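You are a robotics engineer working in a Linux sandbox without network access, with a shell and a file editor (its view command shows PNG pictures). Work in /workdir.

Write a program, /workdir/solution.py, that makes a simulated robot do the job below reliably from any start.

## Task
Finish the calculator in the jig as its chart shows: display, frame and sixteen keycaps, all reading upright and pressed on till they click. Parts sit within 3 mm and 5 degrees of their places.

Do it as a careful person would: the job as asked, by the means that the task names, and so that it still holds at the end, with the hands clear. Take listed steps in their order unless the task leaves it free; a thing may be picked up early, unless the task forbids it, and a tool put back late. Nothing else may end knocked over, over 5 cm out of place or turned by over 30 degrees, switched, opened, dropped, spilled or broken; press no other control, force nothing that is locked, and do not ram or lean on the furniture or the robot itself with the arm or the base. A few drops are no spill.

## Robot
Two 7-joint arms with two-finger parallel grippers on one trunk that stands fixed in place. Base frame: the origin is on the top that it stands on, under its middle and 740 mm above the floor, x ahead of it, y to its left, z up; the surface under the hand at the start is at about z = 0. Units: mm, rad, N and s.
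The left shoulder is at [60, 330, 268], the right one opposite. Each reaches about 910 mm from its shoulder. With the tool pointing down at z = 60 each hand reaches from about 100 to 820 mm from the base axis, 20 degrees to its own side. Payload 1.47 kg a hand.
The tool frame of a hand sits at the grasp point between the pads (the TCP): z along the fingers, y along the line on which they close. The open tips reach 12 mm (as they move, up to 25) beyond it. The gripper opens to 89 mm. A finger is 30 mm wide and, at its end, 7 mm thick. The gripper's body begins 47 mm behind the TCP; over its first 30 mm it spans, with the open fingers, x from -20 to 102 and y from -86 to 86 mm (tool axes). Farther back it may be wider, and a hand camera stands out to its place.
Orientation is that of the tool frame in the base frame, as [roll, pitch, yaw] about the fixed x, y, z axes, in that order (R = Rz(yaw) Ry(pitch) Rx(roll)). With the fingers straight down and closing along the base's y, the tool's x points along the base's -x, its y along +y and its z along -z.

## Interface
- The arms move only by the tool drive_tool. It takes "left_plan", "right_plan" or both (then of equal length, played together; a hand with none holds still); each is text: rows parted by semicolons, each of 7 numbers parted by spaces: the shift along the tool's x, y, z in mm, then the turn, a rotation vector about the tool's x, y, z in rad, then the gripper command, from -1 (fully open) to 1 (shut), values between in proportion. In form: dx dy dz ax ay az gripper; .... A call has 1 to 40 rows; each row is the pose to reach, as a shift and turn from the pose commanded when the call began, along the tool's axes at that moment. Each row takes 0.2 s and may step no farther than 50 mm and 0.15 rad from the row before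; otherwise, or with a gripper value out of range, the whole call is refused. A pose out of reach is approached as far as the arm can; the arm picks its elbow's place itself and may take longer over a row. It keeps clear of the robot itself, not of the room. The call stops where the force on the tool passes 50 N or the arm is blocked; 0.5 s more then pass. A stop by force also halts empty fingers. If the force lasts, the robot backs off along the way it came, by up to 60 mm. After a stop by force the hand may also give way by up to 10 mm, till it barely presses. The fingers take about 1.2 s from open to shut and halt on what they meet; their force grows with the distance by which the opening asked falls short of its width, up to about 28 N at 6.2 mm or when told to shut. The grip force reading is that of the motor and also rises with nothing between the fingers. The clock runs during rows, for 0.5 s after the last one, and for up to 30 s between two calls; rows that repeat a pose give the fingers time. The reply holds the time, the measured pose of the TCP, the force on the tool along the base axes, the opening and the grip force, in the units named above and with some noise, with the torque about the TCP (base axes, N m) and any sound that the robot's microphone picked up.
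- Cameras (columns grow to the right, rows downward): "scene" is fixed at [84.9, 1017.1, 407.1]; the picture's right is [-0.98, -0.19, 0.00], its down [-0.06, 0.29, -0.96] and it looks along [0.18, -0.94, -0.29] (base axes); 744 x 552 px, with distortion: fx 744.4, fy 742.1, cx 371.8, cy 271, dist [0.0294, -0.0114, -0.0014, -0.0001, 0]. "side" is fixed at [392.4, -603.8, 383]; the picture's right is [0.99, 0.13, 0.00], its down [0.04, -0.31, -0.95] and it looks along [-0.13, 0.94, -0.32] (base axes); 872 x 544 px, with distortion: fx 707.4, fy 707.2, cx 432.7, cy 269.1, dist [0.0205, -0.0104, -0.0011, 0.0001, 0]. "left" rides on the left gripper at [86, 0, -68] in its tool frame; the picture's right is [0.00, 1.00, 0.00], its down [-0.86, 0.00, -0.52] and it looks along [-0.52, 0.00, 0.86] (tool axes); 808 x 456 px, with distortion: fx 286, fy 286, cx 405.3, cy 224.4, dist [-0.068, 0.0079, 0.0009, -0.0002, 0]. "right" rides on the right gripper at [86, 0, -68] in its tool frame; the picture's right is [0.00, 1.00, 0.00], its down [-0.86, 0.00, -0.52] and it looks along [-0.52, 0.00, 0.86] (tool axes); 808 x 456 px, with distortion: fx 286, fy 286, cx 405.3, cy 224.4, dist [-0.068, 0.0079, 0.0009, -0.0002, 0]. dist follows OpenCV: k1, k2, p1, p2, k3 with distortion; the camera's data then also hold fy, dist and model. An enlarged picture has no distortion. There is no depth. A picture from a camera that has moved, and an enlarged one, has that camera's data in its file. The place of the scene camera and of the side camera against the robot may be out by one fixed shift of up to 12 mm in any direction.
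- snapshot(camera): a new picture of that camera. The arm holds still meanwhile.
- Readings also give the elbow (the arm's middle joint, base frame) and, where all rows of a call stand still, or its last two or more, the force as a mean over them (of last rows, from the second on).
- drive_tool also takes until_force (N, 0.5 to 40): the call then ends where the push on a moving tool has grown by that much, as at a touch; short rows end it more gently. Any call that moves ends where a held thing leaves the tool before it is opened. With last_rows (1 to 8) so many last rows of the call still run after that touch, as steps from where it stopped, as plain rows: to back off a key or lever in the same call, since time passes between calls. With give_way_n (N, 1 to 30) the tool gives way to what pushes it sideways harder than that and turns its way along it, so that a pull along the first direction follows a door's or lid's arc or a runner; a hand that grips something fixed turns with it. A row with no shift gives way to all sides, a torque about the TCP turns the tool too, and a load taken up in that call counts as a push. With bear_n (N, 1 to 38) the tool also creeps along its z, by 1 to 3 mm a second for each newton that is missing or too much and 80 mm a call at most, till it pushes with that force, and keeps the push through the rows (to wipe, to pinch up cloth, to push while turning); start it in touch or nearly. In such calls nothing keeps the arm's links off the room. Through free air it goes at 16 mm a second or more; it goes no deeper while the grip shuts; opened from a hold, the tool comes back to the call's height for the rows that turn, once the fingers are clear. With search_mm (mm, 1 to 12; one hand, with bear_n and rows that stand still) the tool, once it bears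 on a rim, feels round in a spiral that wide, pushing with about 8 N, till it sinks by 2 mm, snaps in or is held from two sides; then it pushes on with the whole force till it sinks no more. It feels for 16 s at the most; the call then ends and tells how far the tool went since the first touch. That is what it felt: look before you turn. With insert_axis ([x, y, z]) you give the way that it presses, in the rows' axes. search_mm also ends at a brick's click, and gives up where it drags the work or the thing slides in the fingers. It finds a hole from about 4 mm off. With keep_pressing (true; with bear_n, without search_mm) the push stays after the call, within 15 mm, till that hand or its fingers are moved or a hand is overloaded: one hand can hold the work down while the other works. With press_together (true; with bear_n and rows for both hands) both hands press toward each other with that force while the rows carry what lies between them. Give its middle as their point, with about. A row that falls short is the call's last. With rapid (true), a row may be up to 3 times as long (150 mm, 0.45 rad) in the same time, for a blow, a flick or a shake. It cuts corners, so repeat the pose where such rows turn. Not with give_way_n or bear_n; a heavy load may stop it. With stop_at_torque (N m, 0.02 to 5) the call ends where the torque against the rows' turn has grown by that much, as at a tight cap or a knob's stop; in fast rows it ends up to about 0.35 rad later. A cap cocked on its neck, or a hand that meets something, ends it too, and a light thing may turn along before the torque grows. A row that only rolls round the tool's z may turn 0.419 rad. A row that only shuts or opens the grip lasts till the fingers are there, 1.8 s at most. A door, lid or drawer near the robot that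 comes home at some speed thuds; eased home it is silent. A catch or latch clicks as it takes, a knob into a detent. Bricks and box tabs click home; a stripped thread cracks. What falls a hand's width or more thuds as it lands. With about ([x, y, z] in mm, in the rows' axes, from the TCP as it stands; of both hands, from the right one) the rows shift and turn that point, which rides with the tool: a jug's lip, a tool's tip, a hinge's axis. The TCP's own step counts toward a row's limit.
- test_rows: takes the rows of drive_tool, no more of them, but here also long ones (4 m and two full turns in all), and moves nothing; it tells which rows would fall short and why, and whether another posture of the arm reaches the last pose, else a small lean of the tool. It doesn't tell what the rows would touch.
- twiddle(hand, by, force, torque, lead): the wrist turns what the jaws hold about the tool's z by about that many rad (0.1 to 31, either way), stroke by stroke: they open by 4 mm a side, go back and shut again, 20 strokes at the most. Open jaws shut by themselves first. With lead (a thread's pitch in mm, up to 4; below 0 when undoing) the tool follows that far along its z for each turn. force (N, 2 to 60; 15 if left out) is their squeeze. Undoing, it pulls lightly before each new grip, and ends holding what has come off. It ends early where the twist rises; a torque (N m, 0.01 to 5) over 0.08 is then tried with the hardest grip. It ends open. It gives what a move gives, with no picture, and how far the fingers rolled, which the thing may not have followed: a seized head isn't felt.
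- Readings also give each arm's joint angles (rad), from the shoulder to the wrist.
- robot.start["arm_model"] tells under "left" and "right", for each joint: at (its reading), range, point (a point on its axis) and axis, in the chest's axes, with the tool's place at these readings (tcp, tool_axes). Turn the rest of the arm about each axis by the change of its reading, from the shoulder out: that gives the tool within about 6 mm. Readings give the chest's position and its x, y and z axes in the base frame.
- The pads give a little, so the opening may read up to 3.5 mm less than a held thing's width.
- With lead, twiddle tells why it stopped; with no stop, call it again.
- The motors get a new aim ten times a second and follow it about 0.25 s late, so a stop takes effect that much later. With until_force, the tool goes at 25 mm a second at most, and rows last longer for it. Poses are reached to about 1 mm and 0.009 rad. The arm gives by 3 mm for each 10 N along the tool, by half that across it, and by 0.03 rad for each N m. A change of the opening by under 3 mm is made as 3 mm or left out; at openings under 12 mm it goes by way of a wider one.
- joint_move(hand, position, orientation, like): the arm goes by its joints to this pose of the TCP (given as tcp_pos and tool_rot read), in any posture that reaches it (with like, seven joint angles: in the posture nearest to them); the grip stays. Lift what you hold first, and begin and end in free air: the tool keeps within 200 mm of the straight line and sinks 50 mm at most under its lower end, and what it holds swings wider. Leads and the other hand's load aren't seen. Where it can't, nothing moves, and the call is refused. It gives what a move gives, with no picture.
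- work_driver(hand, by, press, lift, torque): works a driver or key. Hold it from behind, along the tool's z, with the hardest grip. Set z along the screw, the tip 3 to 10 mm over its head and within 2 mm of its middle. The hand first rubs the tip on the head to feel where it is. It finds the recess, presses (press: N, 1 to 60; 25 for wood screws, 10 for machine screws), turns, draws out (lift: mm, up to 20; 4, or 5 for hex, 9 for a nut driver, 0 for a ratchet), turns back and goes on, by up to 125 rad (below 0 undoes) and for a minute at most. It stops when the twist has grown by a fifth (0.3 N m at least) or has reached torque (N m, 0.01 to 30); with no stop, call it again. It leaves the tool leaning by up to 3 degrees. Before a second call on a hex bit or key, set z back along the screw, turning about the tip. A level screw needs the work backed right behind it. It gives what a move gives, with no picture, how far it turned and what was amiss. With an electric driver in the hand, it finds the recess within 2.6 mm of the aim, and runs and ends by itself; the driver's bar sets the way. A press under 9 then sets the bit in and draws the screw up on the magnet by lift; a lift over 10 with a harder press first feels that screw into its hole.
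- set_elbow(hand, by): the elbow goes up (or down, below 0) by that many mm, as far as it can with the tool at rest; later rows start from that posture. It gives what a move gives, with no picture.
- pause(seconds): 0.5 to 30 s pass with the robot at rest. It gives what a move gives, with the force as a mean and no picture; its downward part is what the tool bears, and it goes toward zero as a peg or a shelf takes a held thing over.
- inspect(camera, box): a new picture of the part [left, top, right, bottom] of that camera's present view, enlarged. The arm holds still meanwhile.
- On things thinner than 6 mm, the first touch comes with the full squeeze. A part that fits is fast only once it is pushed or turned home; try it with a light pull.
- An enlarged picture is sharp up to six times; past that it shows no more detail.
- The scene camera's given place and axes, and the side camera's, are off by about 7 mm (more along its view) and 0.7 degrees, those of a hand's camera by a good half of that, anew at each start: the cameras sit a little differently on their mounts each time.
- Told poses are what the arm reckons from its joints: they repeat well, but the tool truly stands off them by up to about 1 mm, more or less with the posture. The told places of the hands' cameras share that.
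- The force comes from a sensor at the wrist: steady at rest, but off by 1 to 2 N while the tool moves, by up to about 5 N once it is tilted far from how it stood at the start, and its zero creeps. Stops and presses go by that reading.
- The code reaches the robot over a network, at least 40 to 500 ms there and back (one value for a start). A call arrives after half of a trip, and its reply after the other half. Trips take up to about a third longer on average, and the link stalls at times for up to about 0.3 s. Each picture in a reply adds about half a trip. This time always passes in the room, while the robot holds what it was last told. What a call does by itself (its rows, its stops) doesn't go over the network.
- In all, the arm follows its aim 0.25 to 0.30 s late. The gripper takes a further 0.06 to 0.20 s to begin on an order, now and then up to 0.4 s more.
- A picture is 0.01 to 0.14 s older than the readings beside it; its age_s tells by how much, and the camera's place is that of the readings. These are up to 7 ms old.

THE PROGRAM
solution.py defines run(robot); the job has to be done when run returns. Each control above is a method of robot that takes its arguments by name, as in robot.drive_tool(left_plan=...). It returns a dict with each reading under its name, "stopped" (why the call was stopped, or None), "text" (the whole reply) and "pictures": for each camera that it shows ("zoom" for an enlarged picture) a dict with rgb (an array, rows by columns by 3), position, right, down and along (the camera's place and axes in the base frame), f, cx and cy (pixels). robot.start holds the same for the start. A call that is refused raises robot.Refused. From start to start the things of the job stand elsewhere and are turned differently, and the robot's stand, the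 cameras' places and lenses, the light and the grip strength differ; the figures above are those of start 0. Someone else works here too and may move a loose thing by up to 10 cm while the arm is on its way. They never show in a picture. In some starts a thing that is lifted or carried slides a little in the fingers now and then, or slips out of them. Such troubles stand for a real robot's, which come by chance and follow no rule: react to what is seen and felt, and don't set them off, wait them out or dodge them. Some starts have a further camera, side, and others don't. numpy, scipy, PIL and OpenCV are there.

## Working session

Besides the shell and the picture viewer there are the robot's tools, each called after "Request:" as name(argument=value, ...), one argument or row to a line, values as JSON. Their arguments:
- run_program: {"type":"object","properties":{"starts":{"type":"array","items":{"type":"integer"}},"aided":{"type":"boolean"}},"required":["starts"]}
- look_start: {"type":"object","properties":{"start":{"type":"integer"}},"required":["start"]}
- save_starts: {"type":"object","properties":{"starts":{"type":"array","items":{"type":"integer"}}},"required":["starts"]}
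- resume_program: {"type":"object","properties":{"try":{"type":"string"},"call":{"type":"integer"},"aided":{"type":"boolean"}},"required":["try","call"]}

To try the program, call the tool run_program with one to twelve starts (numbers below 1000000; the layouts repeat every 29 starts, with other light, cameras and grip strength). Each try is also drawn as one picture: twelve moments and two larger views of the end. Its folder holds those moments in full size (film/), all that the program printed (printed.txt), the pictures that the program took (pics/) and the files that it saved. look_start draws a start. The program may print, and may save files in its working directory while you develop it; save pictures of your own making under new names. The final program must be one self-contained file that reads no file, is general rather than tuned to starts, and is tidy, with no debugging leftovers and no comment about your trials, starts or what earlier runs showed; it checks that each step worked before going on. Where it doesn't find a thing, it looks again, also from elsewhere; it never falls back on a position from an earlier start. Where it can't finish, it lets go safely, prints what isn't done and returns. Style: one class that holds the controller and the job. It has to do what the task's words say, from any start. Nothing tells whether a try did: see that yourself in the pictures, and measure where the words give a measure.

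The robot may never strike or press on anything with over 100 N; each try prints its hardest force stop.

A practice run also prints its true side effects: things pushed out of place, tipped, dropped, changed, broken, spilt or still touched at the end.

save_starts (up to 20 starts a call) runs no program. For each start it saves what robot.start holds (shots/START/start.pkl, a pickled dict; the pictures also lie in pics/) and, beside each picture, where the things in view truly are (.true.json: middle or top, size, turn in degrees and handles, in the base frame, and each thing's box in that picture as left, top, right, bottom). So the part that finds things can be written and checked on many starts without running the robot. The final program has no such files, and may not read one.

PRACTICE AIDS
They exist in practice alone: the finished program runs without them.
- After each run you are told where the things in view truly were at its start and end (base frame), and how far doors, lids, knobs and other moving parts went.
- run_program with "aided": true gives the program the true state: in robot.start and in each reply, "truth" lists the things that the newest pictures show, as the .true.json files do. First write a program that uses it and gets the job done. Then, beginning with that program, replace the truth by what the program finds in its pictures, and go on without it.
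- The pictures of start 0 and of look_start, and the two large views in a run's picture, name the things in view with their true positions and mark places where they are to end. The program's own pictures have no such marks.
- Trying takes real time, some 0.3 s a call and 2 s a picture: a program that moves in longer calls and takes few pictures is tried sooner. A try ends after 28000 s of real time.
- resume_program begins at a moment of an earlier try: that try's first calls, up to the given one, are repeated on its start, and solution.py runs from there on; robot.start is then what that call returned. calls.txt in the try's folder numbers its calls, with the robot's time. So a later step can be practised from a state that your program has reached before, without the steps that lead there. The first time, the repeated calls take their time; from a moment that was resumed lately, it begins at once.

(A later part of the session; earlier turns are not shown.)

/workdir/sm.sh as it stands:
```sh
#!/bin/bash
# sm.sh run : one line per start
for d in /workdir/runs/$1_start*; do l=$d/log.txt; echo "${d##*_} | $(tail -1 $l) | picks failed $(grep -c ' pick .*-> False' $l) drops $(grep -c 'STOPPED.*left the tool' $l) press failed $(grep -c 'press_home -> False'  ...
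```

Request:
run_program(
  starts=[107,114,70,71,86,76,219,45],
  aided=true,
)

```text
start 107: the program ran to its end; ended at 618 s after 426 calls; force stops 0; side effects: none; picture: runs/039_start107/film.png
truly, at the start (base frame, mm): display module middle [392.0, 278.0, 6.0], turned 112.0 degrees; display frame middle [384.0, -43.0, 7.0], turned -88.0 degrees; seven keycap middle [183.0, 242.0, 7.0], turned 103.0 degrees; eight keycap middle [131.0, 119.0, 7.0], turned 160.0 degrees; nine keycap middle [294.0, -59.0, 7.0], turned -44.0 degrees; divide keycap middle [82.0, 4.0, 7.0], turned -141.0 degrees; four keycap middle [154.0, -18.0, 7.0], turned 58.0 degrees; five keycap middle [66.0, 61.0, 7.0], turned 125.0 degrees; six keycap middle [130.0, 199.0, 7.0], turned 150.0 degrees; times keycap middle [236.0, -36.0, 7.0], turned 27.0 degrees; one keycap middle [332.0, 270.0, 7.0], turned 97.0 degrees; two keycap middle [251.0, 276.0, 7.0], turned -163.0 degrees; three keycap middle [330.0, -10.0, 7.0], turned -165.0 degrees; minus keycap middle [185.0, 335.0, 7.0], turned -163.0 degrees; clear keycap middle [224.0, -109.0, 7.0], turned -129.0 degrees; zero keycap middle [433.0, 121.0, 7.0], turned 122.0 degrees
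truly, at the end (base frame, mm): display module middle [358.0, 120.0, 27.0], turned -90.0 degrees; display frame middle [358.0, 120.0, 28.0], turned -90.0 degrees; seven keycap middle [302.0, 162.0, 32.0], turned -90.0 degrees; eight keycap middle [302.0, 134.0, 32.0], turned -90.0 degrees; nine keycap middle [302.0, 106.0, 32.0], turned -90.0 degrees; divide keycap middle [302.0, 78.0, 32.0], turned -90.0 degrees; four keycap middle [273.0, 162.0, 32.0], turned -90.0 degrees; five keycap middle [273.0, 134.0, 32.0], turned -90.0 degrees; six keycap middle [273.0, 106.0, 32.0], turned -90.0 degrees; times keycap middle [273.0, 78.0, 32.0], turned -91.0 degrees; one keycap middle [244.0, 162.0, 32.0], turned -90.0 degrees; two keycap middle [244.0, 134.0, 32.0], turned -90.0 degrees; three keycap middle [244.0, 106.0, 32.0], turned -90.0 degrees; minus keycap middle [244.0, 78.0, 32.0], turned -91.0 degrees; clear keycap middle [215.0, 162.0, 32.0], turned -91.0 degrees; zero keycap middle [215.0, 134.0, 32.0], turned -91.0 degrees

start 114: the program ran to its end; ended at 757 s after 418 calls; force stops 0; side effects: none; picture: runs/039_start114/film.png
truly, at the start (base frame, mm): display module middle [362.0, 341.0, 6.0], turned 12.0 degrees; display frame middle [437.0, -53.0, 7.0], turned -93.0 degrees; seven keycap middle [276.0, 325.0, 7.0], turned 42.0 degrees; eight keycap middle [284.0, -119.0, 7.0], turned 27.0 degrees; nine keycap middle [136.0, 90.0, 7.0], turned 70.0 degrees; divide keycap middle [372.0, -34.0, 7.0], turned -8.0 degrees; four keycap middle [412.0, -141.0, 7.0], turned -153.0 degrees; five keycap middle [31.0, 125.0, 7.0], turned 11.0 degrees; six keycap middle [289.0, -9.0, 7.0], turned 107.0 degrees; times keycap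 middle [188.0, 244.0, 7.0], turned -148.0 degrees; one keycap middle [101.0, 31.0, 7.0], turned -60.0 degrees; two keycap middle [337.0, 8.0, 7.0], turned -36.0 degrees; three keycap middle [316.0, 231.0, 7.0], turned -113.0 degrees; minus keycap middle [69.0, 202.0, 7.0], turned -14.0 degrees; clear keycap middle [206.0, -94.0, 7.0], turned 139.0 degrees; zero keycap middle [393.0, 265.0, 7.0], turned -120.0 degrees
truly, at the end (base frame, mm): display module middle [358.0, 120.0, 27.0], turned -90.0 degrees; display frame middle [358.0, 120.0, 28.0], turned 90.0 degrees; seven keycap middle [302.0, 162.0, 32.0], turned -90.0 degrees; eight keycap middle [302.0, 134.0, 32.0], turned -90.0 degrees; nine keycap middle [302.0, 106.0, 32.0], turned -89.0 degrees; divide keycap middle [302.0, 78.0, 32.0], turned -89.0 degrees; four keycap middle [273.0, 162.0, 32.0], turned -90.0 degrees; five keycap middle [273.0, 134.0, 32.0], turned -90.0 degrees; six keycap middle [273.0, 106.0, 32.0], turned -90.0 degrees; times keycap middle [273.0, 78.0, 32.0], turned -90.0 degrees; one keycap middle [244.0, 162.0, 32.0], turned -90.0 degrees; two keycap middle [244.0, 134.0, 32.0], turned -90.0 degrees; three keycap middle [244.0, 106.0, 32.0], turned -90.0 degrees; minus keycap middle [244.0, 78.0, 32.0], turned -90.0 degrees; clear keycap middle [215.0, 162.0, 32.0], turned -90.0 degrees; zero keycap middle [215.0, 134.0, 32.0], turned -90.0 degrees

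start 70: the program ran to its end; ended at 736 s after 450 calls; force stops 0; side effects: none; picture: runs/039_start70/film.png
truly, at the start (base frame, mm): display module middle [402.0, 323.0, 6.0], turned 84.0 degrees; display frame middle [404.0, -77.0, 7.0], turned -14.0 degrees; seven keycap middle [315.0, -8.0, 7.0], turned 178.0 degrees; eight keycap middle [372.0, 241.0, 7.0], turned 3.0 degrees; nine keycap middle [380.0, 0.0, 7.0], turned 50.0 degrees; divide keycap middle [143.0, -58.0, 7.0], turned 176.0 degrees; four keycap middle [180.0, -78.0, 7.0], turned 165.0 degrees; five keycap middle [324.0, 257.0, 7.0], turned -84.0 degrees; six keycap middle [57.0, 178.0, 7.0], turned 137.0 degrees; times keycap middle [258.0, -72.0, 7.0], turned 77.0 degrees; one keycap middle [232.0, 249.0, 7.0], turned 21.0 degrees; two keycap middle [443.0, 131.0, 7.0], turned -168.0 degrees; three keycap middle [231.0, 323.0, 7.0], turned -144.0 degrees; minus keycap middle [168.0, 272.0, 7.0], turned -93.0 degrees; clear keycap middle [211.0, -24.0, 7.0], turned -138.0 degrees; zero keycap middle [443.0, 204.0, 7.0], turned 118.0 degrees
truly, at the end (base frame, mm): display module middle [358.0, 120.0, 27.0], turned -90.0 degrees; display frame middle [358.0, 120.0, 28.0], turned -90.0 degrees; seven keycap middle [302.0, 162.0, 32.0], turned -90.0 degrees; eight keycap middle [302.0, 134.0, 32.0], turned -90.0 degrees; nine keycap middle [302.0, 106.0, 32.0], turned -90.0 degrees; divide keycap middle [302.0, 78.0, 32.0], turned -90.0 degrees; four keycap middle [273.0, 162.0, 32.0], turned -90.0 degrees; five keycap middle [273.0, 134.0, 32.0], turned -90.0 degrees; six keycap middle [273.0, 106.0, 32.0], turned -90.0 degrees; times keycap middle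 [273.0, 78.0, 32.0], turned -90.0 degrees; one keycap middle [244.0, 162.0, 32.0], turned -90.0 degrees; two keycap middle [244.0, 134.0, 32.0], turned -90.0 degrees; three keycap middle [244.0, 106.0, 32.0], turned -90.0 degrees; minus keycap middle [244.0, 78.0, 32.0], turned -90.0 degrees; clear keycap middle [215.0, 162.0, 32.0], turned -90.0 degrees; zero keycap middle [215.0, 134.0, 32.0], turned -90.0 degrees

start 71: the program ran to its end; ended at 706 s after 408 calls; force stops 0; side effects: none; picture: runs/039_start71/film.png
truly, at the start (base frame, mm): display module middle [429.0, 369.0, 6.0], turned 18.0 degrees; display frame middle [449.0, -89.0, 7.0], turned -110.0 degrees; seven keycap middle [349.0, 349.0, 7.0], turned 11.0 degrees; eight keycap middle [170.0, 183.0, 7.0], turned -72.0 degrees; nine keycap middle [303.0, 253.0, 7.0], turned -4.0 degrees; divide keycap middle [112.0, 93.0, 7.0], turned -61.0 degrees; four keycap middle [339.0, -72.0, 7.0], turned 8.0 degrees; five keycap middle [553.0, 360.0, 7.0], turned -76.0 degrees; six keycap middle [496.0, 11.0, 7.0], turned 119.0 degrees; times keycap middle [137.0, -82.0, 7.0], turned 172.0 degrees; one keycap middle [297.0, 7.0, 7.0], turned 68.0 degrees; two keycap middle [133.0, 245.0, 7.0], turned -117.0 degrees; three keycap middle [348.0, 269.0, 7.0], turned -58.0 degrees; minus keycap middle [494.0, 109.0, 7.0], turned -2.0 degrees; clear keycap middle [281.0, -107.0, 7.0], turned -75.0 degrees; zero keycap middle [442.0, 274.0, 7.0], turned -13.0 degrees
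truly, at the end (base frame, mm): display module middle [408.0, 120.0, 27.0], turned -90.0 degrees; display frame middle [408.0, 120.0, 28.0], turned 90.0 degrees; seven keycap middle [351.0, 162.0, 32.0], turned -90.0 degrees; eight keycap middle [352.0, 134.0, 32.0], turned -89.0 degrees; nine keycap middle [352.0, 106.0, 32.0], turned -90.0 degrees; divide keycap middle [352.0, 78.0, 32.0], turned -90.0 degrees; four keycap middle [322.0, 162.0, 32.0], turned -90.0 degrees; five keycap middle [323.0, 134.0, 32.0], turned -90.0 degrees; six keycap middle [323.0, 106.0, 32.0], turned -90.0 degrees; times keycap middle [323.0, 78.0, 32.0], turned -90.0 degrees; one keycap middle [293.0, 162.0, 32.0], turned -90.0 degrees; two keycap middle [294.0, 134.0, 32.0], turned -90.0 degrees; three keycap middle [294.0, 106.0, 32.0], turned -90.0 degrees; minus keycap middle [294.0, 78.0, 32.0], turned -90.0 degrees; clear keycap middle [264.0, 162.0, 32.0], turned -90.0 degrees; zero keycap middle [265.0, 134.0, 32.0], turned -90.0 degrees

start 86: the program ran to its end; ended at 709 s after 422 calls; force stops 0; side effects: none; picture: runs/039_start86/film.png
truly, at the start (base frame, mm): display module middle [415.0, 641.0, 6.0], turned -92.0 degrees; display frame middle [451.0, 289.0, 7.0], turned -99.0 degrees; seven keycap middle [503.0, 464.0, 7.0], turned 40.0 degrees; eight keycap middle [131.0, 400.0, 7.0], turned 177.0 degrees; nine keycap middle [199.0, 212.0, 7.0], turned 114.0 degrees; divide keycap middle [353.0, 224.0, 7.0], turned 75.0 degrees; four keycap middle [270.0, 320.0, 7.0], turned 90.0 degrees; five keycap middle [234.0, 630.0, 7.0], turned -91.0 degrees; six keycap middle [214.0, 344.0, 7.0], turned 129.0 degrees; times keycap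 middle [109.0, 503.0, 7.0], turned 45.0 degrees; one keycap middle [508.0, 413.0, 7.0], turned 136.0 degrees; two keycap middle [279.0, 685.0, 7.0], turned -167.0 degrees; three keycap middle [127.0, 613.0, 7.0], turned 84.0 degrees; minus keycap middle [487.0, 657.0, 7.0], turned 180.0 degrees; clear keycap middle [394.0, 226.0, 7.0], turned 176.0 degrees; zero keycap middle [384.0, 349.0, 7.0], turned -14.0 degrees
truly, at the end (base frame, mm): display module middle [408.0, 470.0, 27.0], turned -90.0 degrees; display frame middle [408.0, 470.0, 28.0], turned 90.0 degrees; seven keycap middle [352.0, 512.0, 32.0], turned -90.0 degrees; eight keycap middle [352.0, 484.0, 32.0], turned -90.0 degrees; nine keycap middle [352.0, 456.0, 32.0], turned -90.0 degrees; divide keycap middle [352.0, 428.0, 32.0], turned -89.0 degrees; four keycap middle [323.0, 512.0, 32.0], turned -90.0 degrees; five keycap middle [323.0, 484.0, 32.0], turned -90.0 degrees; six keycap middle [323.0, 456.0, 32.0], turned -89.0 degrees; times keycap middle [323.0, 428.0, 32.0], turned -90.0 degrees; one keycap middle [294.0, 512.0, 32.0], turned -91.0 degrees; two keycap middle [294.0, 484.0, 32.0], turned -90.0 degrees; three keycap middle [294.0, 456.0, 32.0], turned -90.0 degrees; minus keycap middle [294.0, 428.0, 32.0], turned -91.0 degrees; clear keycap middle [265.0, 512.0, 32.0], turned -91.0 degrees; zero keycap middle [265.0, 484.0, 32.0], turned -90.0 degrees

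start 76: the program ran to its end; ended at 665 s after 446 calls; force stops 0; side effects: none; picture: runs/039_start76/film.png
truly, at the start (base frame, mm): display module middle [460.0, 435.0, 6.0], turned -86.0 degrees; display frame middle [357.0, 129.0, 7.0], turned 47.0 degrees; seven keycap middle [342.0, 443.0, 7.0], turned -18.0 degrees; eight keycap middle [506.0, 428.0, 7.0], turned -71.0 degrees; nine keycap middle [332.0, 393.0, 7.0], turned -176.0 degrees; divide keycap middle [214.0, 125.0, 7.0], turned 58.0 degrees; four keycap middle [178.0, 184.0, 7.0], turned 94.0 degrees; five keycap middle [190.0, 372.0, 7.0], turned -77.0 degrees; six keycap middle [389.0, 399.0, 7.0], turned 23.0 degrees; times keycap middle [205.0, 234.0, 7.0], turned 25.0 degrees; one keycap middle [108.0, 124.0, 7.0], turned 175.0 degrees; two keycap middle [247.0, 413.0, 7.0], turned -159.0 degrees; three keycap middle [298.0, 440.0, 7.0], turned 59.0 degrees; minus keycap middle [576.0, 429.0, 7.0], turned 27.0 degrees; clear keycap middle [300.0, 32.0, 7.0], turned 112.0 degrees; zero keycap middle [122.0, 419.0, 7.0], turned 110.0 degrees
truly, at the end (base frame, mm): display module middle [408.0, 270.0, 27.0], turned -90.0 degrees; display frame middle [408.0, 270.0, 28.0], turned -90.0 degrees; seven keycap middle [352.0, 312.0, 32.0], turned -90.0 degrees; eight keycap middle [352.0, 284.0, 32.0], turned -90.0 degrees; nine keycap middle [352.0, 256.0, 32.0], turned -90.0 degrees; divide keycap middle [352.0, 228.0, 32.0], turned -90.0 degrees; four keycap middle [323.0, 312.0, 32.0], turned -89.0 degrees; five keycap middle [323.0, 284.0, 32.0], turned -90.0 degrees; six keycap middle [323.0, 256.0, 32.0], turned -90.0 degrees; times keycap middle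 [323.0, 228.0, 32.0], turned -90.0 degrees; one keycap middle [294.0, 312.0, 32.0], turned -89.0 degrees; two keycap middle [294.0, 284.0, 32.0], turned -90.0 degrees; three keycap middle [294.0, 256.0, 32.0], turned -91.0 degrees; minus keycap middle [294.0, 228.0, 32.0], turned -90.0 degrees; clear keycap middle [265.0, 312.0, 32.0], turned -90.0 degrees; zero keycap middle [265.0, 284.0, 32.0], turned -91.0 degrees

start 219: the program ran to its end; ended at 698 s after 469 calls; force stops 0; side effects: none; picture: runs/039_start219/film.png
truly, at the start (base frame, mm): display module middle [349.0, 473.0, 6.0], turned 10.0 degrees; display frame middle [374.0, 6.0, 7.0], turned -106.0 degrees; seven keycap middle [271.0, 358.0, 7.0], turned -90.0 degrees; eight keycap middle [444.0, 281.0, 7.0], turned -97.0 degrees; nine keycap middle [446.0, 122.0, 7.0], turned 140.0 degrees; divide keycap middle [305.0, 421.0, 7.0], turned 114.0 degrees; four keycap middle [184.0, 96.0, 7.0], turned 114.0 degrees; five keycap middle [168.0, 442.0, 7.0], turned -140.0 degrees; six keycap middle [123.0, 114.0, 7.0], turned -63.0 degrees; times keycap middle [242.0, 107.0, 7.0], turned 83.0 degrees; one keycap middle [109.0, 414.0, 7.0], turned -115.0 degrees; two keycap middle [331.0, 340.0, 7.0], turned -109.0 degrees; three keycap middle [390.0, 412.0, 7.0], turned -93.0 degrees; minus keycap middle [88.0, 259.0, 7.0], turned 10.0 degrees; clear keycap middle [67.0, 217.0, 7.0], turned -143.0 degrees; zero keycap middle [164.0, 322.0, 7.0], turned 32.0 degrees
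truly, at the end (base frame, mm): display module middle [358.0, 220.0, 27.0], turned -90.0 degrees; display frame middle [358.0, 220.0, 28.0], turned 90.0 degrees; seven keycap middle [302.0, 262.0, 32.0], turned -90.0 degrees; eight keycap middle [302.0, 234.0, 32.0], turned -90.0 degrees; nine keycap middle [302.0, 206.0, 32.0], turned -90.0 degrees; divide keycap middle [302.0, 178.0, 32.0], turned -90.0 degrees; four keycap middle [273.0, 262.0, 32.0], turned -90.0 degrees; five keycap middle [273.0, 234.0, 32.0], turned -90.0 degrees; six keycap middle [273.0, 206.0, 32.0], turned -90.0 degrees; times keycap middle [273.0, 178.0, 32.0], turned -90.0 degrees; one keycap middle [244.0, 262.0, 32.0], turned -90.0 degrees; two keycap middle [244.0, 234.0, 32.0], turned -90.0 degrees; three keycap middle [244.0, 206.0, 32.0], turned -90.0 degrees; minus keycap middle [244.0, 178.0, 32.0], turned -90.0 degrees; clear keycap middle [215.0, 262.0, 32.0], turned -90.0 degrees; zero keycap middle [215.0, 234.0, 32.0], turned -90.0 degrees

start 45: the program ran to its end; ended at 741 s after 489 calls; force stops 0; side effects: none; picture: runs/039_start45/film.png
truly, at the start (base frame, mm): display module middle [349.0, 473.0, 6.0], turned 10.0 degrees; display frame middle [374.0, 6.0, 7.0], turned -106.0 degrees; seven keycap middle [270.0, 358.0, 7.0], turned -90.0 degrees; eight keycap middle [444.0, 281.0, 7.0], turned -97.0 degrees; nine keycap middle [446.0, 122.0, 7.0], turned 140.0 degrees; divide keycap middle [305.0, 421.0, 7.0], turned 114.0 degrees; four keycap middle [184.0, 96.0, 7.0], turned 114.0 degrees; five keycap middle [168.0, 442.0, 7.0], turned -140.0 degrees; six keycap middle [123.0, 114.0, 7.0], turned -63.0 degrees; times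 keycap middle [242.0, 107.0, 7.0], turned 83.0 degrees; one keycap middle [108.0, 414.0, 7.0], turned -115.0 degrees; two keycap middle [331.0, 341.0, 7.0], turned -109.0 degrees; three keycap middle [389.0, 413.0, 7.0], turned -93.0 degrees; minus keycap middle [88.0, 259.0, 7.0], turned 10.0 degrees; clear keycap middle [67.0, 217.0, 7.0], turned -143.0 degrees; zero keycap middle [164.0, 322.0, 7.0], turned 32.0 degrees
truly, at the end (base frame, mm): display module middle [358.0, 220.0, 27.0], turned -90.0 degrees; display frame middle [358.0, 220.0, 28.0], turned 90.0 degrees; seven keycap middle [302.0, 262.0, 32.0], turned -90.0 degrees; eight keycap middle [302.0, 234.0, 32.0], turned -90.0 degrees; nine keycap middle [302.0, 206.0, 32.0], turned -90.0 degrees; divide keycap middle [302.0, 178.0, 32.0], turned -89.0 degrees; four keycap middle [273.0, 262.0, 32.0], turned -90.0 degrees; five keycap middle [273.0, 234.0, 32.0], turned -90.0 degrees; six keycap middle [273.0, 206.0, 32.0], turned -90.0 degrees; times keycap middle [273.0, 178.0, 32.0], turned -90.0 degrees; one keycap middle [244.0, 262.0, 32.0], turned -90.0 degrees; two keycap middle [244.0, 234.0, 32.0], turned -89.0 degrees; three keycap middle [244.0, 206.0, 32.0], turned -90.0 degrees; minus keycap middle [244.0, 178.0, 32.0], turned -90.0 degrees; clear keycap middle [215.0, 263.0, 32.0], turned -91.0 degrees; zero keycap middle [215.0, 235.0, 32.0], turned -90.0 degrees
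```

```bash
cd /workdir && ./sm.sh 039; grep -H joint_move runs/039_*/log.txt | cut -c1-330; grep -H STOPPED runs/039_*/log.txt | cut -c1-200
```

```text
start107 | The calculator is finished. | picks failed 2 drops 0 press failed 0 on_top 0 box 0 surveys 1 elbow 0 | 0.86 18
start114 | The calculator is finished. | picks failed 1 drops 0 press failed 0 on_top 0 box 0 surveys 1 elbow 2 | 0.89 18
start219 | The calculator is finished. | picks failed 0 drops 1 press failed 1 on_top 0 box 0 surveys 1 elbow 0 | 0.87 18
start45 | The calculator is finished. | picks failed 1 drops 2 press failed 1 on_top 0 box 1 surveys 1 elbow 0 | 0.87 18
start70 | The calculator is finished. | picks failed 1 drops 0 press failed 0 on_top 0 box 0 surveys 2 elbow 2 | 0.89 18
start71 | The calculator is finished. | picks failed 0 drops 0 press failed 0 on_top 0 box 0 surveys 1 elbow 0 | 0.82 18
start76 | The calculator is finished. | picks failed 0 drops 0 press failed 0 on_top 0 box 0 surveys 1 elbow 0 | 0.82 18
start86 | The calculator is finished. | picks failed 0 drops 0 press failed 0 on_top 0 box 0 surveys 1 elbow 0 | 0.66 18
runs/039_start107/log.txt:  140 joint_move <[358.2 121.6 249.4] h-0.61 p0.00> [-0.5 -0.7  0.9  2.3  0.5  1.3 -0.5] -> [ 0.4 -0.4  0.2  2.3  0.1  1.2 -0.1] [358.6, 121.6, 249.9] 1.9s None 52.0 []
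runs/039_start107/log.txt:  500 joint_move <[324.1 259.8 249.9] h-0.26 p0.00> [ 1.  -0.9 -0.6  2.6 -0.5  1.4  0.5] -> [ 0.3 -0.7  0.   2.6  0.   1.3 -0. ] [323.9, 260.2, 249.6] 1.7s None 26.0 []
runs/039_start114/log.txt:  272 joint_move <[301.6 104.1 250.1] h-0.76 p-0.00> [ 1.6 -0.7 -0.7  2.4 -0.4  1.3  0.4] -> [ 0.6 -0.5  0.1  2.4  0.1  1.2 -0.1] [301.8, 104.8, 249.5] 2.2s None 21.9 []
runs/039_start114/log.txt:  471 joint_move <[255.3 160.8 249.5] h-0.71 p0.00> [ 1.8 -1.2 -0.7  2.6 -0.7  1.6  0.7] -> [ 0.7 -0.8  0.   2.6  0.   1.3 -0. ] [255.1, 160.2, 249.6] 2.4s None 21.9 []
runs/039_start114/log.txt:  636 joint_move <[233.6  76.  250. ] h-0.97 p-0.00> [ 2.1 -1.  -0.8  2.4 -0.7  1.5  0.7] -> [ 0.8 -0.6  0.1  2.5  0.1  1.2 -0.1] [233.5, 76.9, 249.4] 2.6s None 21.9 []
runs/039_start219/log.txt:  555 joint_move <[219.   72.3 250.3] h-1.02 p-0.00> [ 1.9 -0.8 -0.7  2.5 -0.5  1.4  0.5] -> [ 0.9 -0.6  0.1  2.5  0.1  1.2 -0.1] [218.7, 71.8, 249.9] 1.9s None 26.4 []
runs/039_start219/log.txt:  619 joint_move <[323.8 386.2 249.7] h0.21 p-0.00> [ 0.7 -1.  -0.7  2.6 -0.6  1.5  0.6] -> [-0.2 -0.7 -0.   2.6 -0.   1.3  0. ] [323.8, 385.9, 250.1] 1.9s None 26.4 []
runs/039_start45/log.txt:  602 joint_move <[218.7  73.6 250.2] h-1.02 p-0.00> [ 1.9 -0.8 -0.7  2.5 -0.5  1.4  0.5] -> [ 0.9 -0.6  0.1  2.5  0.1  1.2 -0.1] [218.0, 73.3, 249.6] 1.9s None 26.0 []
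runs/039_start45/log.txt:  663 joint_move <[322.7 385.7 250. ] h0.21 p0.00> [ 1.1 -1.3 -0.8  2.5 -0.8  1.8  0.9] -> [-0.2 -0.7 -0.   2.6 -0.   1.3  0. ] [323.8, 386.4, 249.4] 2.3s None 26.4 []
runs/039_start70/log.txt:  465 joint_move <[311.5 364.4 249.7] h0.14 p-0.00> [ 2.4  0.9 -2.7  2.6  0.3  1.4 -0.4] -> [-0.1 -0.8 -0.   2.6 -0.   1.3  0. ] [310.4, 363.9, 250.0] 4.5s None 21.8 []
runs/039_start70/log.txt:  498 joint_move <[243.9 160.8 249.9] h-0.74 p-0.00> [ 1.8 -1.2 -0.7  2.6 -0.6  1.6  0.7] -> [ 0.7 -0.8  0.   2.6  0.   1.3 -0. ] [244.1, 161.4, 249.9] 2.3s None 21.8 []
runs/039_start71/log.txt:  177 joint_move <[408.6 120.  250.4] h-0.54 p-0.00> [ 2.6  0.4 -2.2  2.2  0.3  1.2 -0.3] -> [ 0.3 -0.2  0.2  2.2  0.1  1.2 -0. ] [407.0, 120.1, 249.5] 3.8s None 52.1 []
runs/039_start76/log.txt:  295 joint_move <[334.1 285.  249.4] h-0.16 p0.00> [ 1.3 -1.1 -0.8  2.5 -0.7  1.5  0.7] -> [ 0.2 -0.7  0.   2.6  0.   1.3  0. ] [334.4, 285.2, 249.6] 2.0s None 22.1 []
runs/039_start76/log.txt:  618 joint_move <[216.5 125.6 250. ] h-0.92 p0.00> [ 2.1 -1.2 -0.8  2.6 -0.7  1.7  0.8] -> [ 0.9 -0.8  0.   2.6  0.   1.3 -0. ] [215.8, 125.4, 249.6] 2.1s None 26.5 []
runs/039_start86/log.txt:  277 joint_move <[350.8 456.9 250.2] h0.41 p-0.00> [ 1.  -1.2 -0.9  2.4 -0.8  1.7  0.8] -> [-0.6 -0.5  0.2  2.5  0.1  1.2 -0.1] [351.0, 456.9, 249.2] 2.6s None 22.0 []
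runs/039_start86/log.txt:  430 joint_move <[322.6 428.6 249.5] h0.36 p-0.00> [ 0.6 -1.  -0.7  2.5 -0.6  1.5  0.6] -> [-0.4 -0.7 -0.   2.6 -0.   1.3  0. ] [322.2, 428.9, 250.1] 2.0s None 22.0 []
runs/039_start107/log.txt:  245      STOPPED <[297.1 -70.1  33. ] h0.94 p-0.50> stopped in row 6 (left hand): the force on the tool changed by as much as was asked; the commanded pose now li
runs/039_start107/log.txt:  495      STOPPED <[313.9 262.9  32.3] h-0.26 p-0.35> stopped in row 5 (left hand): the force on the tool changed by as much as was asked; the commanded pose now li
runs/039_start219/log.txt:  353      STOPPED <[283.2 444.3  32.2] h0.47 p-0.35> stopped in row 6 (left hand): the force on the tool changed by as much as was asked; the commanded pose now li
runs/039_start219/log.txt:  450      STOPPED <[208.2  66.4  30.8] h-1.06 p-0.65> stopped in row 5 (left hand): the force on the tool changed by as much as was asked; the commanded pose now li
runs/039_start219/log.txt:  468      STOPPED <[216.9 114.3  79. ] h-1.15 p0.00> stopped in row 14 (left hand): the held thing left the tool; the commanded pose is now the measured one
runs/039_start219/log.txt:  550      STOPPED <[208.   76.2  30.6] h-0.36 p-0.35> stopped in row 5 (left hand): the force on the tool changed by as much as was asked; the commanded pose now li
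runs/039_start219/log.txt:  613      STOPPED <[313.5 373.8  30.7] h0.84 p-0.50> stopped in row 6 (left hand): the force on the tool changed by as much as was asked; the commanded pose now li
runs/039_start45/log.txt:  242      STOPPED <[273.1 262.6  83.9] h1.56 p-0.01> stopped in row 4 (left hand): the held thing left the tool; the commanded pose is now the measured one
runs/039_start45/log.txt:  290      STOPPED <[290.9 410.2  31.1] h1.03 p-0.00> stopped in row 6 (left hand): the force on the tool changed by as much as was asked; the commanded pose now li
runs/039_start45/log.txt:  410      STOPPED <[170.4 527.   69.9] h1.13 p-0.13> stopped in row 8 (left hand): the held thing left the tool; the commanded pose is now the measured one
runs/039_start45/log.txt:  533      STOPPED <[207.7  67.1  31.7] h-1.06 p-0.65> stopped in row 6 (left hand): the force on the tool changed by as much as was asked; the commanded pose now li
runs/039_start45/log.txt:  597      STOPPED <[208.1  76.8  31.8] h-0.36 p-0.35> stopped in row 6 (left hand): the force on the tool changed by as much as was asked; the commanded pose now li
runs/039_start45/log.txt:  658      STOPPED <[312.7 374.   31.1] h0.85 p-0.50> stopped in row 5 (left hand): the force on the tool changed by as much as was asked; the commanded pose now li
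runs/039_start70/log.txt:  595      STOPPED <[312.6 268.5  32.5] h0.44 p-0.35> stopped in row 6 (left hand): the force on the tool changed by as much as was asked; the commanded pose now li
runs/039_start71/log.txt:  349      STOPPED <[418.1 367.8  30.1] h2.07 p-0.20> stopped in row 5 (left hand): the force on the tool changed by as much as was asked; the commanded pose now li
runs/039_start71/log.txt:  507      STOPPED <[297.9 252.6  31. ] h0.37 p-0.35> stopped in row 6 (left hand): the force on the tool changed by as much as was asked; the commanded pose now li
runs/039_start76/log.txt:  347      STOPPED <[214.1 130.2  30.1] h-2.91 p0.20> stopped in row 6 (left hand): the force on the tool changed by as much as was asked; the commanded pose now li
runs/039_start76/log.txt:  475      STOPPED <[418.8 451.4  31.8] h2.31 p-0.35> stopped in row 5 (left hand): the force on the tool changed by as much as was asked; the commanded pose now li
runs/039_start76/log.txt:  553      STOPPED <[243.1 506.4  31.4] h0.10 p-0.50> stopped in row 6 (left hand): the force on the tool changed by as much as was asked; the commanded pose now li
runs/039_start76/log.txt:  613      STOPPED <[210.7 127.2  29.1] h-0.26 p-0.20> stopped in row 6 (left hand): the force on the tool changed by as much as was asked; the commanded pose now li
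runs/039_start86/log.txt:  213      STOPPED <[301.1 258.9  29.9] h0.38 p-0.50> stopped in row 6 (left hand): the force on the tool changed by as much as was asked; the commanded pose now li
runs/039_start86/log.txt:  669      STOPPED <[309.1 320.5  30.5] h2.00 p0.00> stopped in row 5 (left hand): the force on the tool changed by as much as was asked; the commanded pose now li
```

```bash
cd /workdir && sed -n 1,330p dev/vision.py
```

```text
"""Finishes the calculator kit: display, frame and sixteen keycaps."""

from contextlib import suppress
from functools import cache
from itertools import combinations, product
from types import SimpleNamespace

import cv2
import numpy as np
from scipy.ndimage import map_coordinates
from scipy.optimize import least_squares
from scipy.spatial import cKDTree
from scipy.spatial.transform import Rotation

PI = np.pi
UP = np.array([0.0, 0.0, 1.0])

# The kit. Board axes: origin under the keypad's middle, x toward the display, y to the left.
# A part's pose is that of the middle of its top face, with x the way its print reads up.
KEYPAD = "789/456x123-C0=+"
STEMS = np.array([[(1.5 - row) * 29, (1.5 - col) * 28, 27.8] for row in range(4) for col in range(4)])
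SIZE = {"display": (32, 100, 11), "frame": (44, 112, 14), **dict.fromkeys(KEYPAD, (19, 19, 13))}
SEAT = {"display": (99.5, 0, 32), "frame": (99.5, 0, 35),
        **{key: (x, y, 38) for key, (x, y, _) in zip(KEYPAD, STEMS)}}
FRAME_SOLID = [((side * 19.5, 0, -7), (2.5, 56, 7)) for side in (-1, 1)] + [
    ((0, side * 53.5, -7), (22, 2.5, 7)) for side in (-1, 1)] + [
    ((side * 17.75, 0, -1), (4.25, 56, 1)) for side in (-1, 1)] + [
    ((0, side * 51, -1), (22, 5, 1)) for side in (-1, 1)]
JIG = ((-77, -81, -10), (141, 81, 22))
NEXT_BENCH = ((-110, -500, -10), (180, -292, 20))
CHART_HALF_WIDTH = 214
CORNERS = np.array(list(product((-0.5, 0.5), repeat=3)))
EDGES = np.array([(a, b) for a in range(8) for b in range(a) if a ^ b in (1, 2, 4)])

# The print of each key: stroke width and strokes, as "right,up" in mm from its middle.
GLYPHS = {
    "7": (1.5, "-2.5,5.5 2.6,5.4 0.2,0.9 -0.7,-1.1 -0.9,-2.7"),
    "8": (1.4, "-1.2,1.5 -2.6,3.7 -1.7,5.4 0.7,5.7 2.3,4.3 1.2,1.7 -1.2,1.7 -2.7,-0.2 "
               "-2.2,-2.2 -0.2,-2.9 1.9,-2.2 2.5,-0.2 0.9,1.8"),
    "9": (1.5, "2.4,1.5 -1,0.7 -2.5,1.8 -2.5,4.6 -0.4,5.7 1.7,4.9 2.4,1 1.5,-2 -0.6,-2.8 -2.3,-1.9"),
    "/": (1.8, "-3.4,2.1 3,2.1 | -0.3,5.3 -0.3,5.1 | -0.3,-0.9 -0.2,-1.1"),
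    "4": (1.4, "1.6,-2.8 1.6,5.6 0.5,5.3 -3.2,-0.6 3,-0.8"),
    "5": (1.5, "2.1,5.7 -2.1,5.6 -2.4,1.8 0.8,2.4 2.5,1 2.1,-1.9 -0.4,-2.9 -2.5,-1.6"),
    "6": (1.5, "-2.6,1.3 0.6,2.1 2.3,1 2.1,-1.8 0.1,-2.8 -1.9,-1.9 -2.7,1.5 -1.9,4.8 0.2,5.7 1.9,4.8"),
    "x": (1.7, "-2.7,4.7 2.7,-0.6 | 2.7,4.7 -2.7,-0.6"),
    "1": (1.6, "-2.2,4.5 0.4,5.6 0.3,-2.7 | -2.2,-2.7 2.7,-2.7"),
    "2": (1.5, "-2.5,4.3 -0.8,5.7 1.8,5.1 2.2,2.8 -2,-1.3 -2.7,-2.6 2.4,-2.7"),
    "3": (1.5, "-2.5,4.4 -0.6,5.7 1.9,5 2,2.8 -0.2,1.5 2.3,0.2 2.1,-2.1 -0.7,-2.8 -2.7,-1.4"),
    "-": (2.3, "-2.5,1.4 2.6,1.4"),
    "C": (1.5, "3.1,3.9 1.3,5.1 -1.5,4.8 -3,3 -2.9,-0.4 -1.3,-2 1.4,-2.2 3.1,-0.9"),
    "0": (1.6, "-0.5,5.6 -2,4.7 -2.6,1.1 -1.9,-2 0,-2.8 1.7,-1.9 2.3,1.1 1.9,4.5 0.7,5.5"),
    "=": (1.4, "-2.4,3.9 2.4,3.9 | -2.4,0.6 2.4,0.6"),
    "+": (1.8, "-3,2 3,2 | 0,5.1 0,-1.1"),
}
BAR = (0.9, "-5.5,-6.42 5.5,-6.42")

# The robot: the axis of each arm, round posts as (axis, radius, height), and the bracket between them.
ARM_AXIS = {"left": np.array([60.0, 330.0]), "right": np.array([60.0, -330.0])}
POSTS = [(axis, radius, height) for axis in ARM_AXIS.values() for radius, height in ((64, 13), (52, 300))] + [
    (np.zeros(2), 58, 85)]
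BRACKET = ((-130, -40, 70), (75, 40, 125))
# The left arm keeps its hand out of an upright capsule round its base: the lower sphere's middle and radius.
KEPT_CLEAR = ((77, 330, 51), 65)
MOST_TWIST = 2.95
MOST_TRIES = 90


def wrap(angle):
    return (angle + PI) % (2 * PI) - PI


def spin(x=0.0, y=0.0, z=0.0):
    """The rotation matrix of a rotation vector."""
    return cv2.Rodrigues(np.array([x, y, z], float))[0]


def rigid(position, rotation=np.eye(3)):
    pose = np.eye(4)
    pose[:3, :3], pose[:3, 3] = rotation, position
    return pose


def level(x, y, z, yaw=0.0):
    return rigid((x, y, z), spin(z=yaw))


def offset(change):
    """The pose of a shift and a rotation vector."""
    return rigid(change[:3], spin(*change[3:]))


def change_of(pose):
    return np.r_[pose[:3, 3], Rotation.from_matrix(pose[:3, :3]).as_rotvec()]


def between(start, goal, step):
    """Poses on the straight way to the goal, none farther from the last than step mm or a row's turn."""
    change = change_of(np.linalg.inv(start) @ goal)
    rows = int(max(np.linalg.norm(change[:3]) / step, np.linalg.norm(change[3:]) / 0.13)) + 1
    return [start @ offset(change * row / rows) for row in range(1, rows + 1)]


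def carry(pose, points):
    return np.asarray(points, float) @ pose[:3, :3].T + pose[:3, 3]


def yaw_of(pose):
    return np.arctan2(pose[1, 0], pose[0, 0])


def camera_view(picture, mount, balance):
    """A picture with its camera's data, corrected for the camera's seat and colour cast."""
    axes = np.stack([picture["right"], picture["down"], picture["along"]], 1)
    return SimpleNamespace(
        rgb=cv2.GaussianBlur((picture["rgb"] * balance).astype(np.float32), (0, 0), 0.7),
        pose=rigid(picture["position"], axes) @ offset(mount),
        focal=np.array([picture["f"], picture.get("fy", picture["f"])]),
        centre=np.array([picture["cx"], picture["cy"]]), dist=picture.get("dist"))


def project(view, points):
    seen = (points - view.pose[:3, 3]) @ view.pose[:3, :3]
    flat = seen[..., :2] / np.maximum(seen[..., 2:], 1.0)
    if view.dist is not None:
        k1, k2, p1, p2, k3 = view.dist
        x, y = flat[..., 0], flat[..., 1]
        r = x * x + y * y
        flat = np.stack([x * k + 2 * p1 * x * y + p2 * (r + 2 * x * x),
                         y * k + p1 * (r + 2 * y * y) + 2 * p2 * x * y], -1)
    return view.centre + view.focal * flat


def colours(view, points):
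    """The picture's colours at a grid or list of points; black outside the picture."""
    pixels = project(view, points).astype(np.float32)
    rgb = cv2.remap(view.rgb, pixels.reshape(len(points), -1, 2), None, cv2.INTER_LINEAR)
    return rgb.reshape(points.shape)


def grey(rgb):
    return (rgb[..., 0] + rgb[..., 1] + rgb[..., 2]) / 765


def red(rgb):
    r, g, b = rgb[..., 0], rgb[..., 1], rgb[..., 2]
    return np.clip((r - np.maximum(g, b) - 2 * np.maximum(g - b, 0)) / (r + 20), 0, 1)


def teal(rgb):
    r, g, b = rgb[..., 0], rgb[..., 1], rgb[..., 2]
    return np.clip((np.minimum(g, b) - r - 0.5 * np.maximum(abs(g - b) - 0.15 * g, 0)) / (g + 4), 0.08, 0.3)


def lit_teal(rgb):
    return (rgb[..., 1] - rgb[..., 0]) / 255


def plane(low, high, step, z=0.0):
    x, y = np.meshgrid(*(np.arange(a, b + step / 2, step) for a, b in zip(low, high)), indexing="ij")
    return np.stack([x, y, np.full_like(x, z)], -1)


def pattern(points, values, tone, levelled=True):
    """What a tone is to read at points of a part, up to brightness, contrast and, if levelled, even shading."""
    flat = points.reshape(-1, 3)
    shading = np.linalg.qr(np.c_[np.ones(len(flat)), flat[:, :2 * levelled]])[0]
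    made = SimpleNamespace(points=points, tone=tone, shading=shading)
    made.values = normalised(made, values)
    return made


def normalised(pat, values):
    values = values.ravel() - pat.shading @ (pat.shading.T @ values.ravel())
    return values / np.sqrt(values @ values + 1e-5 * len(values))


def edges(values, faint):
    """A grid's fine detail at even contrast, which shade and glare hardly change."""
    detail = values - cv2.GaussianBlur(values, (0, 0), 4)
    return detail / np.sqrt(cv2.GaussianBlur(detail * detail, (0, 0), 6) + faint ** 2)


def print_edges(rgb):
    return edges(grey(rgb), 0.035)


def screen_edges(rgb):
    return edges(grey(rgb) + (rgb[..., 1] - rgb[..., 2]) / 128, 0.03)


def soft(inside, blur):
    return 0.5 + 0.5 * np.tanh(inside / (2 * blur))


def patch(points, x_range, half_y, blur):
    x, y = points[..., 0], points[..., 1]
    return soft(np.minimum(np.minimum(x - x_range[0], x_range[1] - x), half_y - abs(y)), blur)


def ink(points, width, strokes):
    spots = np.stack([-points[..., 1], points[..., 0]], -1)
    away = np.full(points.shape[:-1], np.inf)
    for stroke in strokes.split("|"):
        corners = np.array([corner.split(",") for corner in stroke.split()], float)
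        for a, b in zip(corners, corners[1:]):
            along = np.clip((spots - a) @ (b - a) / ((b - a) @ (b - a)), 0, 1)
            away = np.minimum(away, np.linalg.norm(spots - a - along[..., None] * (b - a), axis=-1))
    return soft(width / 2 - away, 0.22)


def shadow(points, solid, eye, blur):
    """Which points of a grid lie in the outline of a solid made of boxes, seen from eye."""
    rays = points - eye + 1e-6
    hit = np.zeros(points.shape[:-1], bool)
    for middle, half in solid:
        a, b = (np.subtract(middle, half) - eye) / rays, (np.add(middle, half) - eye) / rays
        hit |= np.minimum(a, b).max(-1) < np.maximum(a, b).min(-1)
    return cv2.GaussianBlur(hit.astype(float), (0, 0), blur)


def make_patterns():
    face = plane((-8, -8), (8, 8), 0.4)
    made = {key: pattern(face, (-1 if key.isdigit() else 1) * (ink(face, *GLYPHS[key]) + ink(face, *BAR)), grey)
            for key in KEYPAD}
    made["key underside"] = pattern(face, -patch(face, (-3, 3), 3, 0.3), grey)
    strip = plane((-2.2, -8.4), (2.2, 8.4), 0.2)
    made["bar"] = pattern(strip, ink(strip - (6.42, 0, 0), *BAR), grey)
    face = plane((-14.7, -48.3), (14.7, 48.3), 0.7)
    screen = patch(face, (-7.7, 11.5), 44, 0.3) + 0.4 * patch(face, (-12.2, -8.3), 9, 0.3)
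    made["display"] = pattern(face, edges(0.4 * screen, 0.03), screen_edges)
    sockets = patch(abs(face) - (0, 38, 0), (-3, 3), 3, 0.3)
    made["display underside"] = pattern(face, edges(-0.05 * sockets, 0.03), screen_edges)
    face = plane((-28, -62), (28, 62), 1.0)
    made["frame"] = pattern(face, shadow(face, FRAME_SOLID, 1e4 * UP, 2), teal)
    made["display bar"] = pattern(face, -patch(face, (-12, 12), 50, 2), grey)
    made["frame bar"] = pattern(face, patch(face, (-10, 10), 56, 2), teal)
    face = np.vstack([plane((12, -40), (20.5, 40), 0.5) * (side, 1, 1) for side in (-1, 1)])
    for name, inside in (("frame face", 13.5), ("frame underside", 17)):
        made[name] = pattern(face, -patch(face, (-inside, inside), 50, 0.3), lit_teal)
    face = plane((-58, -56), (58, 56), 1.0)
    away = np.linalg.norm(face[:, :, None, :2] - STEMS[:, :2], axis=-1).min(-1)
    made["keypad"] = pattern(face, soft(3.5 - away, 0.8), red)
    face = plane((-5, -250), (5, 250), 1.0)
    made["chart"] = pattern(face, patch(face, (0, 50), CHART_HALF_WIDTH, 0.8), grey, False)
    return made


PATTERNS = make_patterns()
SIDES = np.array([plane((-0.48, -0.48), (0.48, 0.48), 0.04, side) for side in (-0.5, 0.5)])


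def looks_of(name, view, pose):
    """The pattern of a part at about this pose; the frame's is its outline from this camera."""
    if name != "frame":
        return PATTERNS[name]
    eye = carry(np.linalg.inv(pose), view.pose[:3, 3])
    face = plane((-35, -70), (35, 70), 0.35)
    inside = shadow(face, FRAME_SOLID, eye, 1.2)
    near = abs(cv2.GaussianBlur(inside, (0, 0), 7) - 0.5) < 0.42
    return pattern(face[::2, ::2][near[::2, ::2]], inside[::2, ::2][near[::2, ::2]], teal)


def likeness(name, view, pose):
    """The pattern of a part's top as this picture shows it."""
    x, y, _ = SIZE[name]
    step, tone = (0.2, print_edges) if name in KEYPAD else (0.4, screen_edges)
    face = plane((1.5 - x / 2, 1.5 - y / 2), (x / 2 - 1.5, y / 2 - 1.5), step)
    return pattern(face, tone(colours(view, carry(pose, face))), tone)


def reading(view, pat, pose):
    return normalised(pat, pat.tone(colours(view, carry(pose, pat.points))))


def match(view, pat, pose):
    return reading(view, pat, pose) @ pat.values


def fit(view, pat, pose, free=(0, 1, 5)):
    """Refines a pose along the free ones of its own shifts and turns; gives the match and the pose."""
    axes, points = np.eye(6)[list(free)], pat.points.reshape(-1, 3)[::37]
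    still, *moved = (project(view, carry(pose @ offset(axis / 1000), points)).ravel() for axis in (np.zeros(6), *axes))
    mixes, sizes, _ = np.linalg.svd(moved - still, full_matrices=False)
    steps = 0.2 * np.linalg.norm(moved[0] - still) * (mixes / sizes).T @ axes
    for _ in range(25):
        here = reading(view, pat, pose)
        slopes = np.stack([reading(view, pat, pose @ offset(step)) - reading(view, pat, pose @ offset(-step))
                           for step in steps], 1) / 2
        change = np.linalg.lstsq(slopes, pat.values / max(here @ pat.values, 0.4) - here, rcond=None)[0]
        pose = pose @ offset(change / max(1.0, abs(change).max() / 6) @ steps)
        if abs(change).max() < 0.1:
            break
    return match(view, pat, pose), pose


def scan(view, pat, low, high, z, yaws, step, least, either_sign=False):
    """Level poses within a rectangle at height z where a pattern shows, the best first."""
    points = pat.points.reshape(-1, 3)
    reach = int(np.ceil(np.linalg.norm(points, axis=1).max() / step))
    grid = plane(np.subtract(low, reach * step), np.add(high, reach * step), step, z)
    image = pat.tone(colours(view, grid)).astype(np.float32)
    best, best_yaw = np.zeros((2, *image.shape), np.float32)
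    for yaw in yaws:
        cells = tuple(np.rint(points @ spin(z=yaw).T / step).astype(int)[:, :2].T + reach)
        kernel, weight = np.zeros((2, 2 * reach + 1, 2 * reach + 1), np.float32)
        np.add.at(kernel, cells, pat.values / np.sqrt(len(pat.values)))
        np.add.at(weight, cells, 1 / len(pat.values))
        spread = cv2.filter2D(image * image, -1, weight) - cv2.filter2D(image, -1, weight) ** 2
        score = cv2.filter2D(image, -1, kernel) / np.sqrt(np.maximum(spread, 0) + 2e-4)
        score = abs(score) if either_sign else score
        best_yaw[score > best] = yaw
        best = np.maximum(best, score)
    best, best_yaw, grid = (array[reach:-reach, reach:-reach] for array in (best, best_yaw, grid))
    peaks = (best > least) & (best == cv2.dilate(best, np.ones((reach | 1, reach | 1), np.uint8)))
    order = np.argsort(-best[peaks])
    return [level(*spot, yaw) for spot, yaw in zip(grid[peaks][order], best_yaw[peaks][order])]


def read_keys(view, low, high):
    """The poses of the keys that lie print up on the table within a rectangle, by name."""
    prints = np.array([PATTERNS[key].values for key in KEYPAD])
    found = []
    for bar in scan(view, PATTERNS["bar"], low, high, SIZE["0"][2], np.arange(0, PI, PI / 24), 0.6, 0.5, True):
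        for pose in (bar @ level(6.42, 0, 0), bar @ level(-6.42, 0, 0, PI)):
            for least in (0.5, 0.7):
                scores = prints @ reading(view, PATTERNS["0"], pose)
                if scores.max() < least:
                    break
                key = KEYPAD[scores.argmax()]
```

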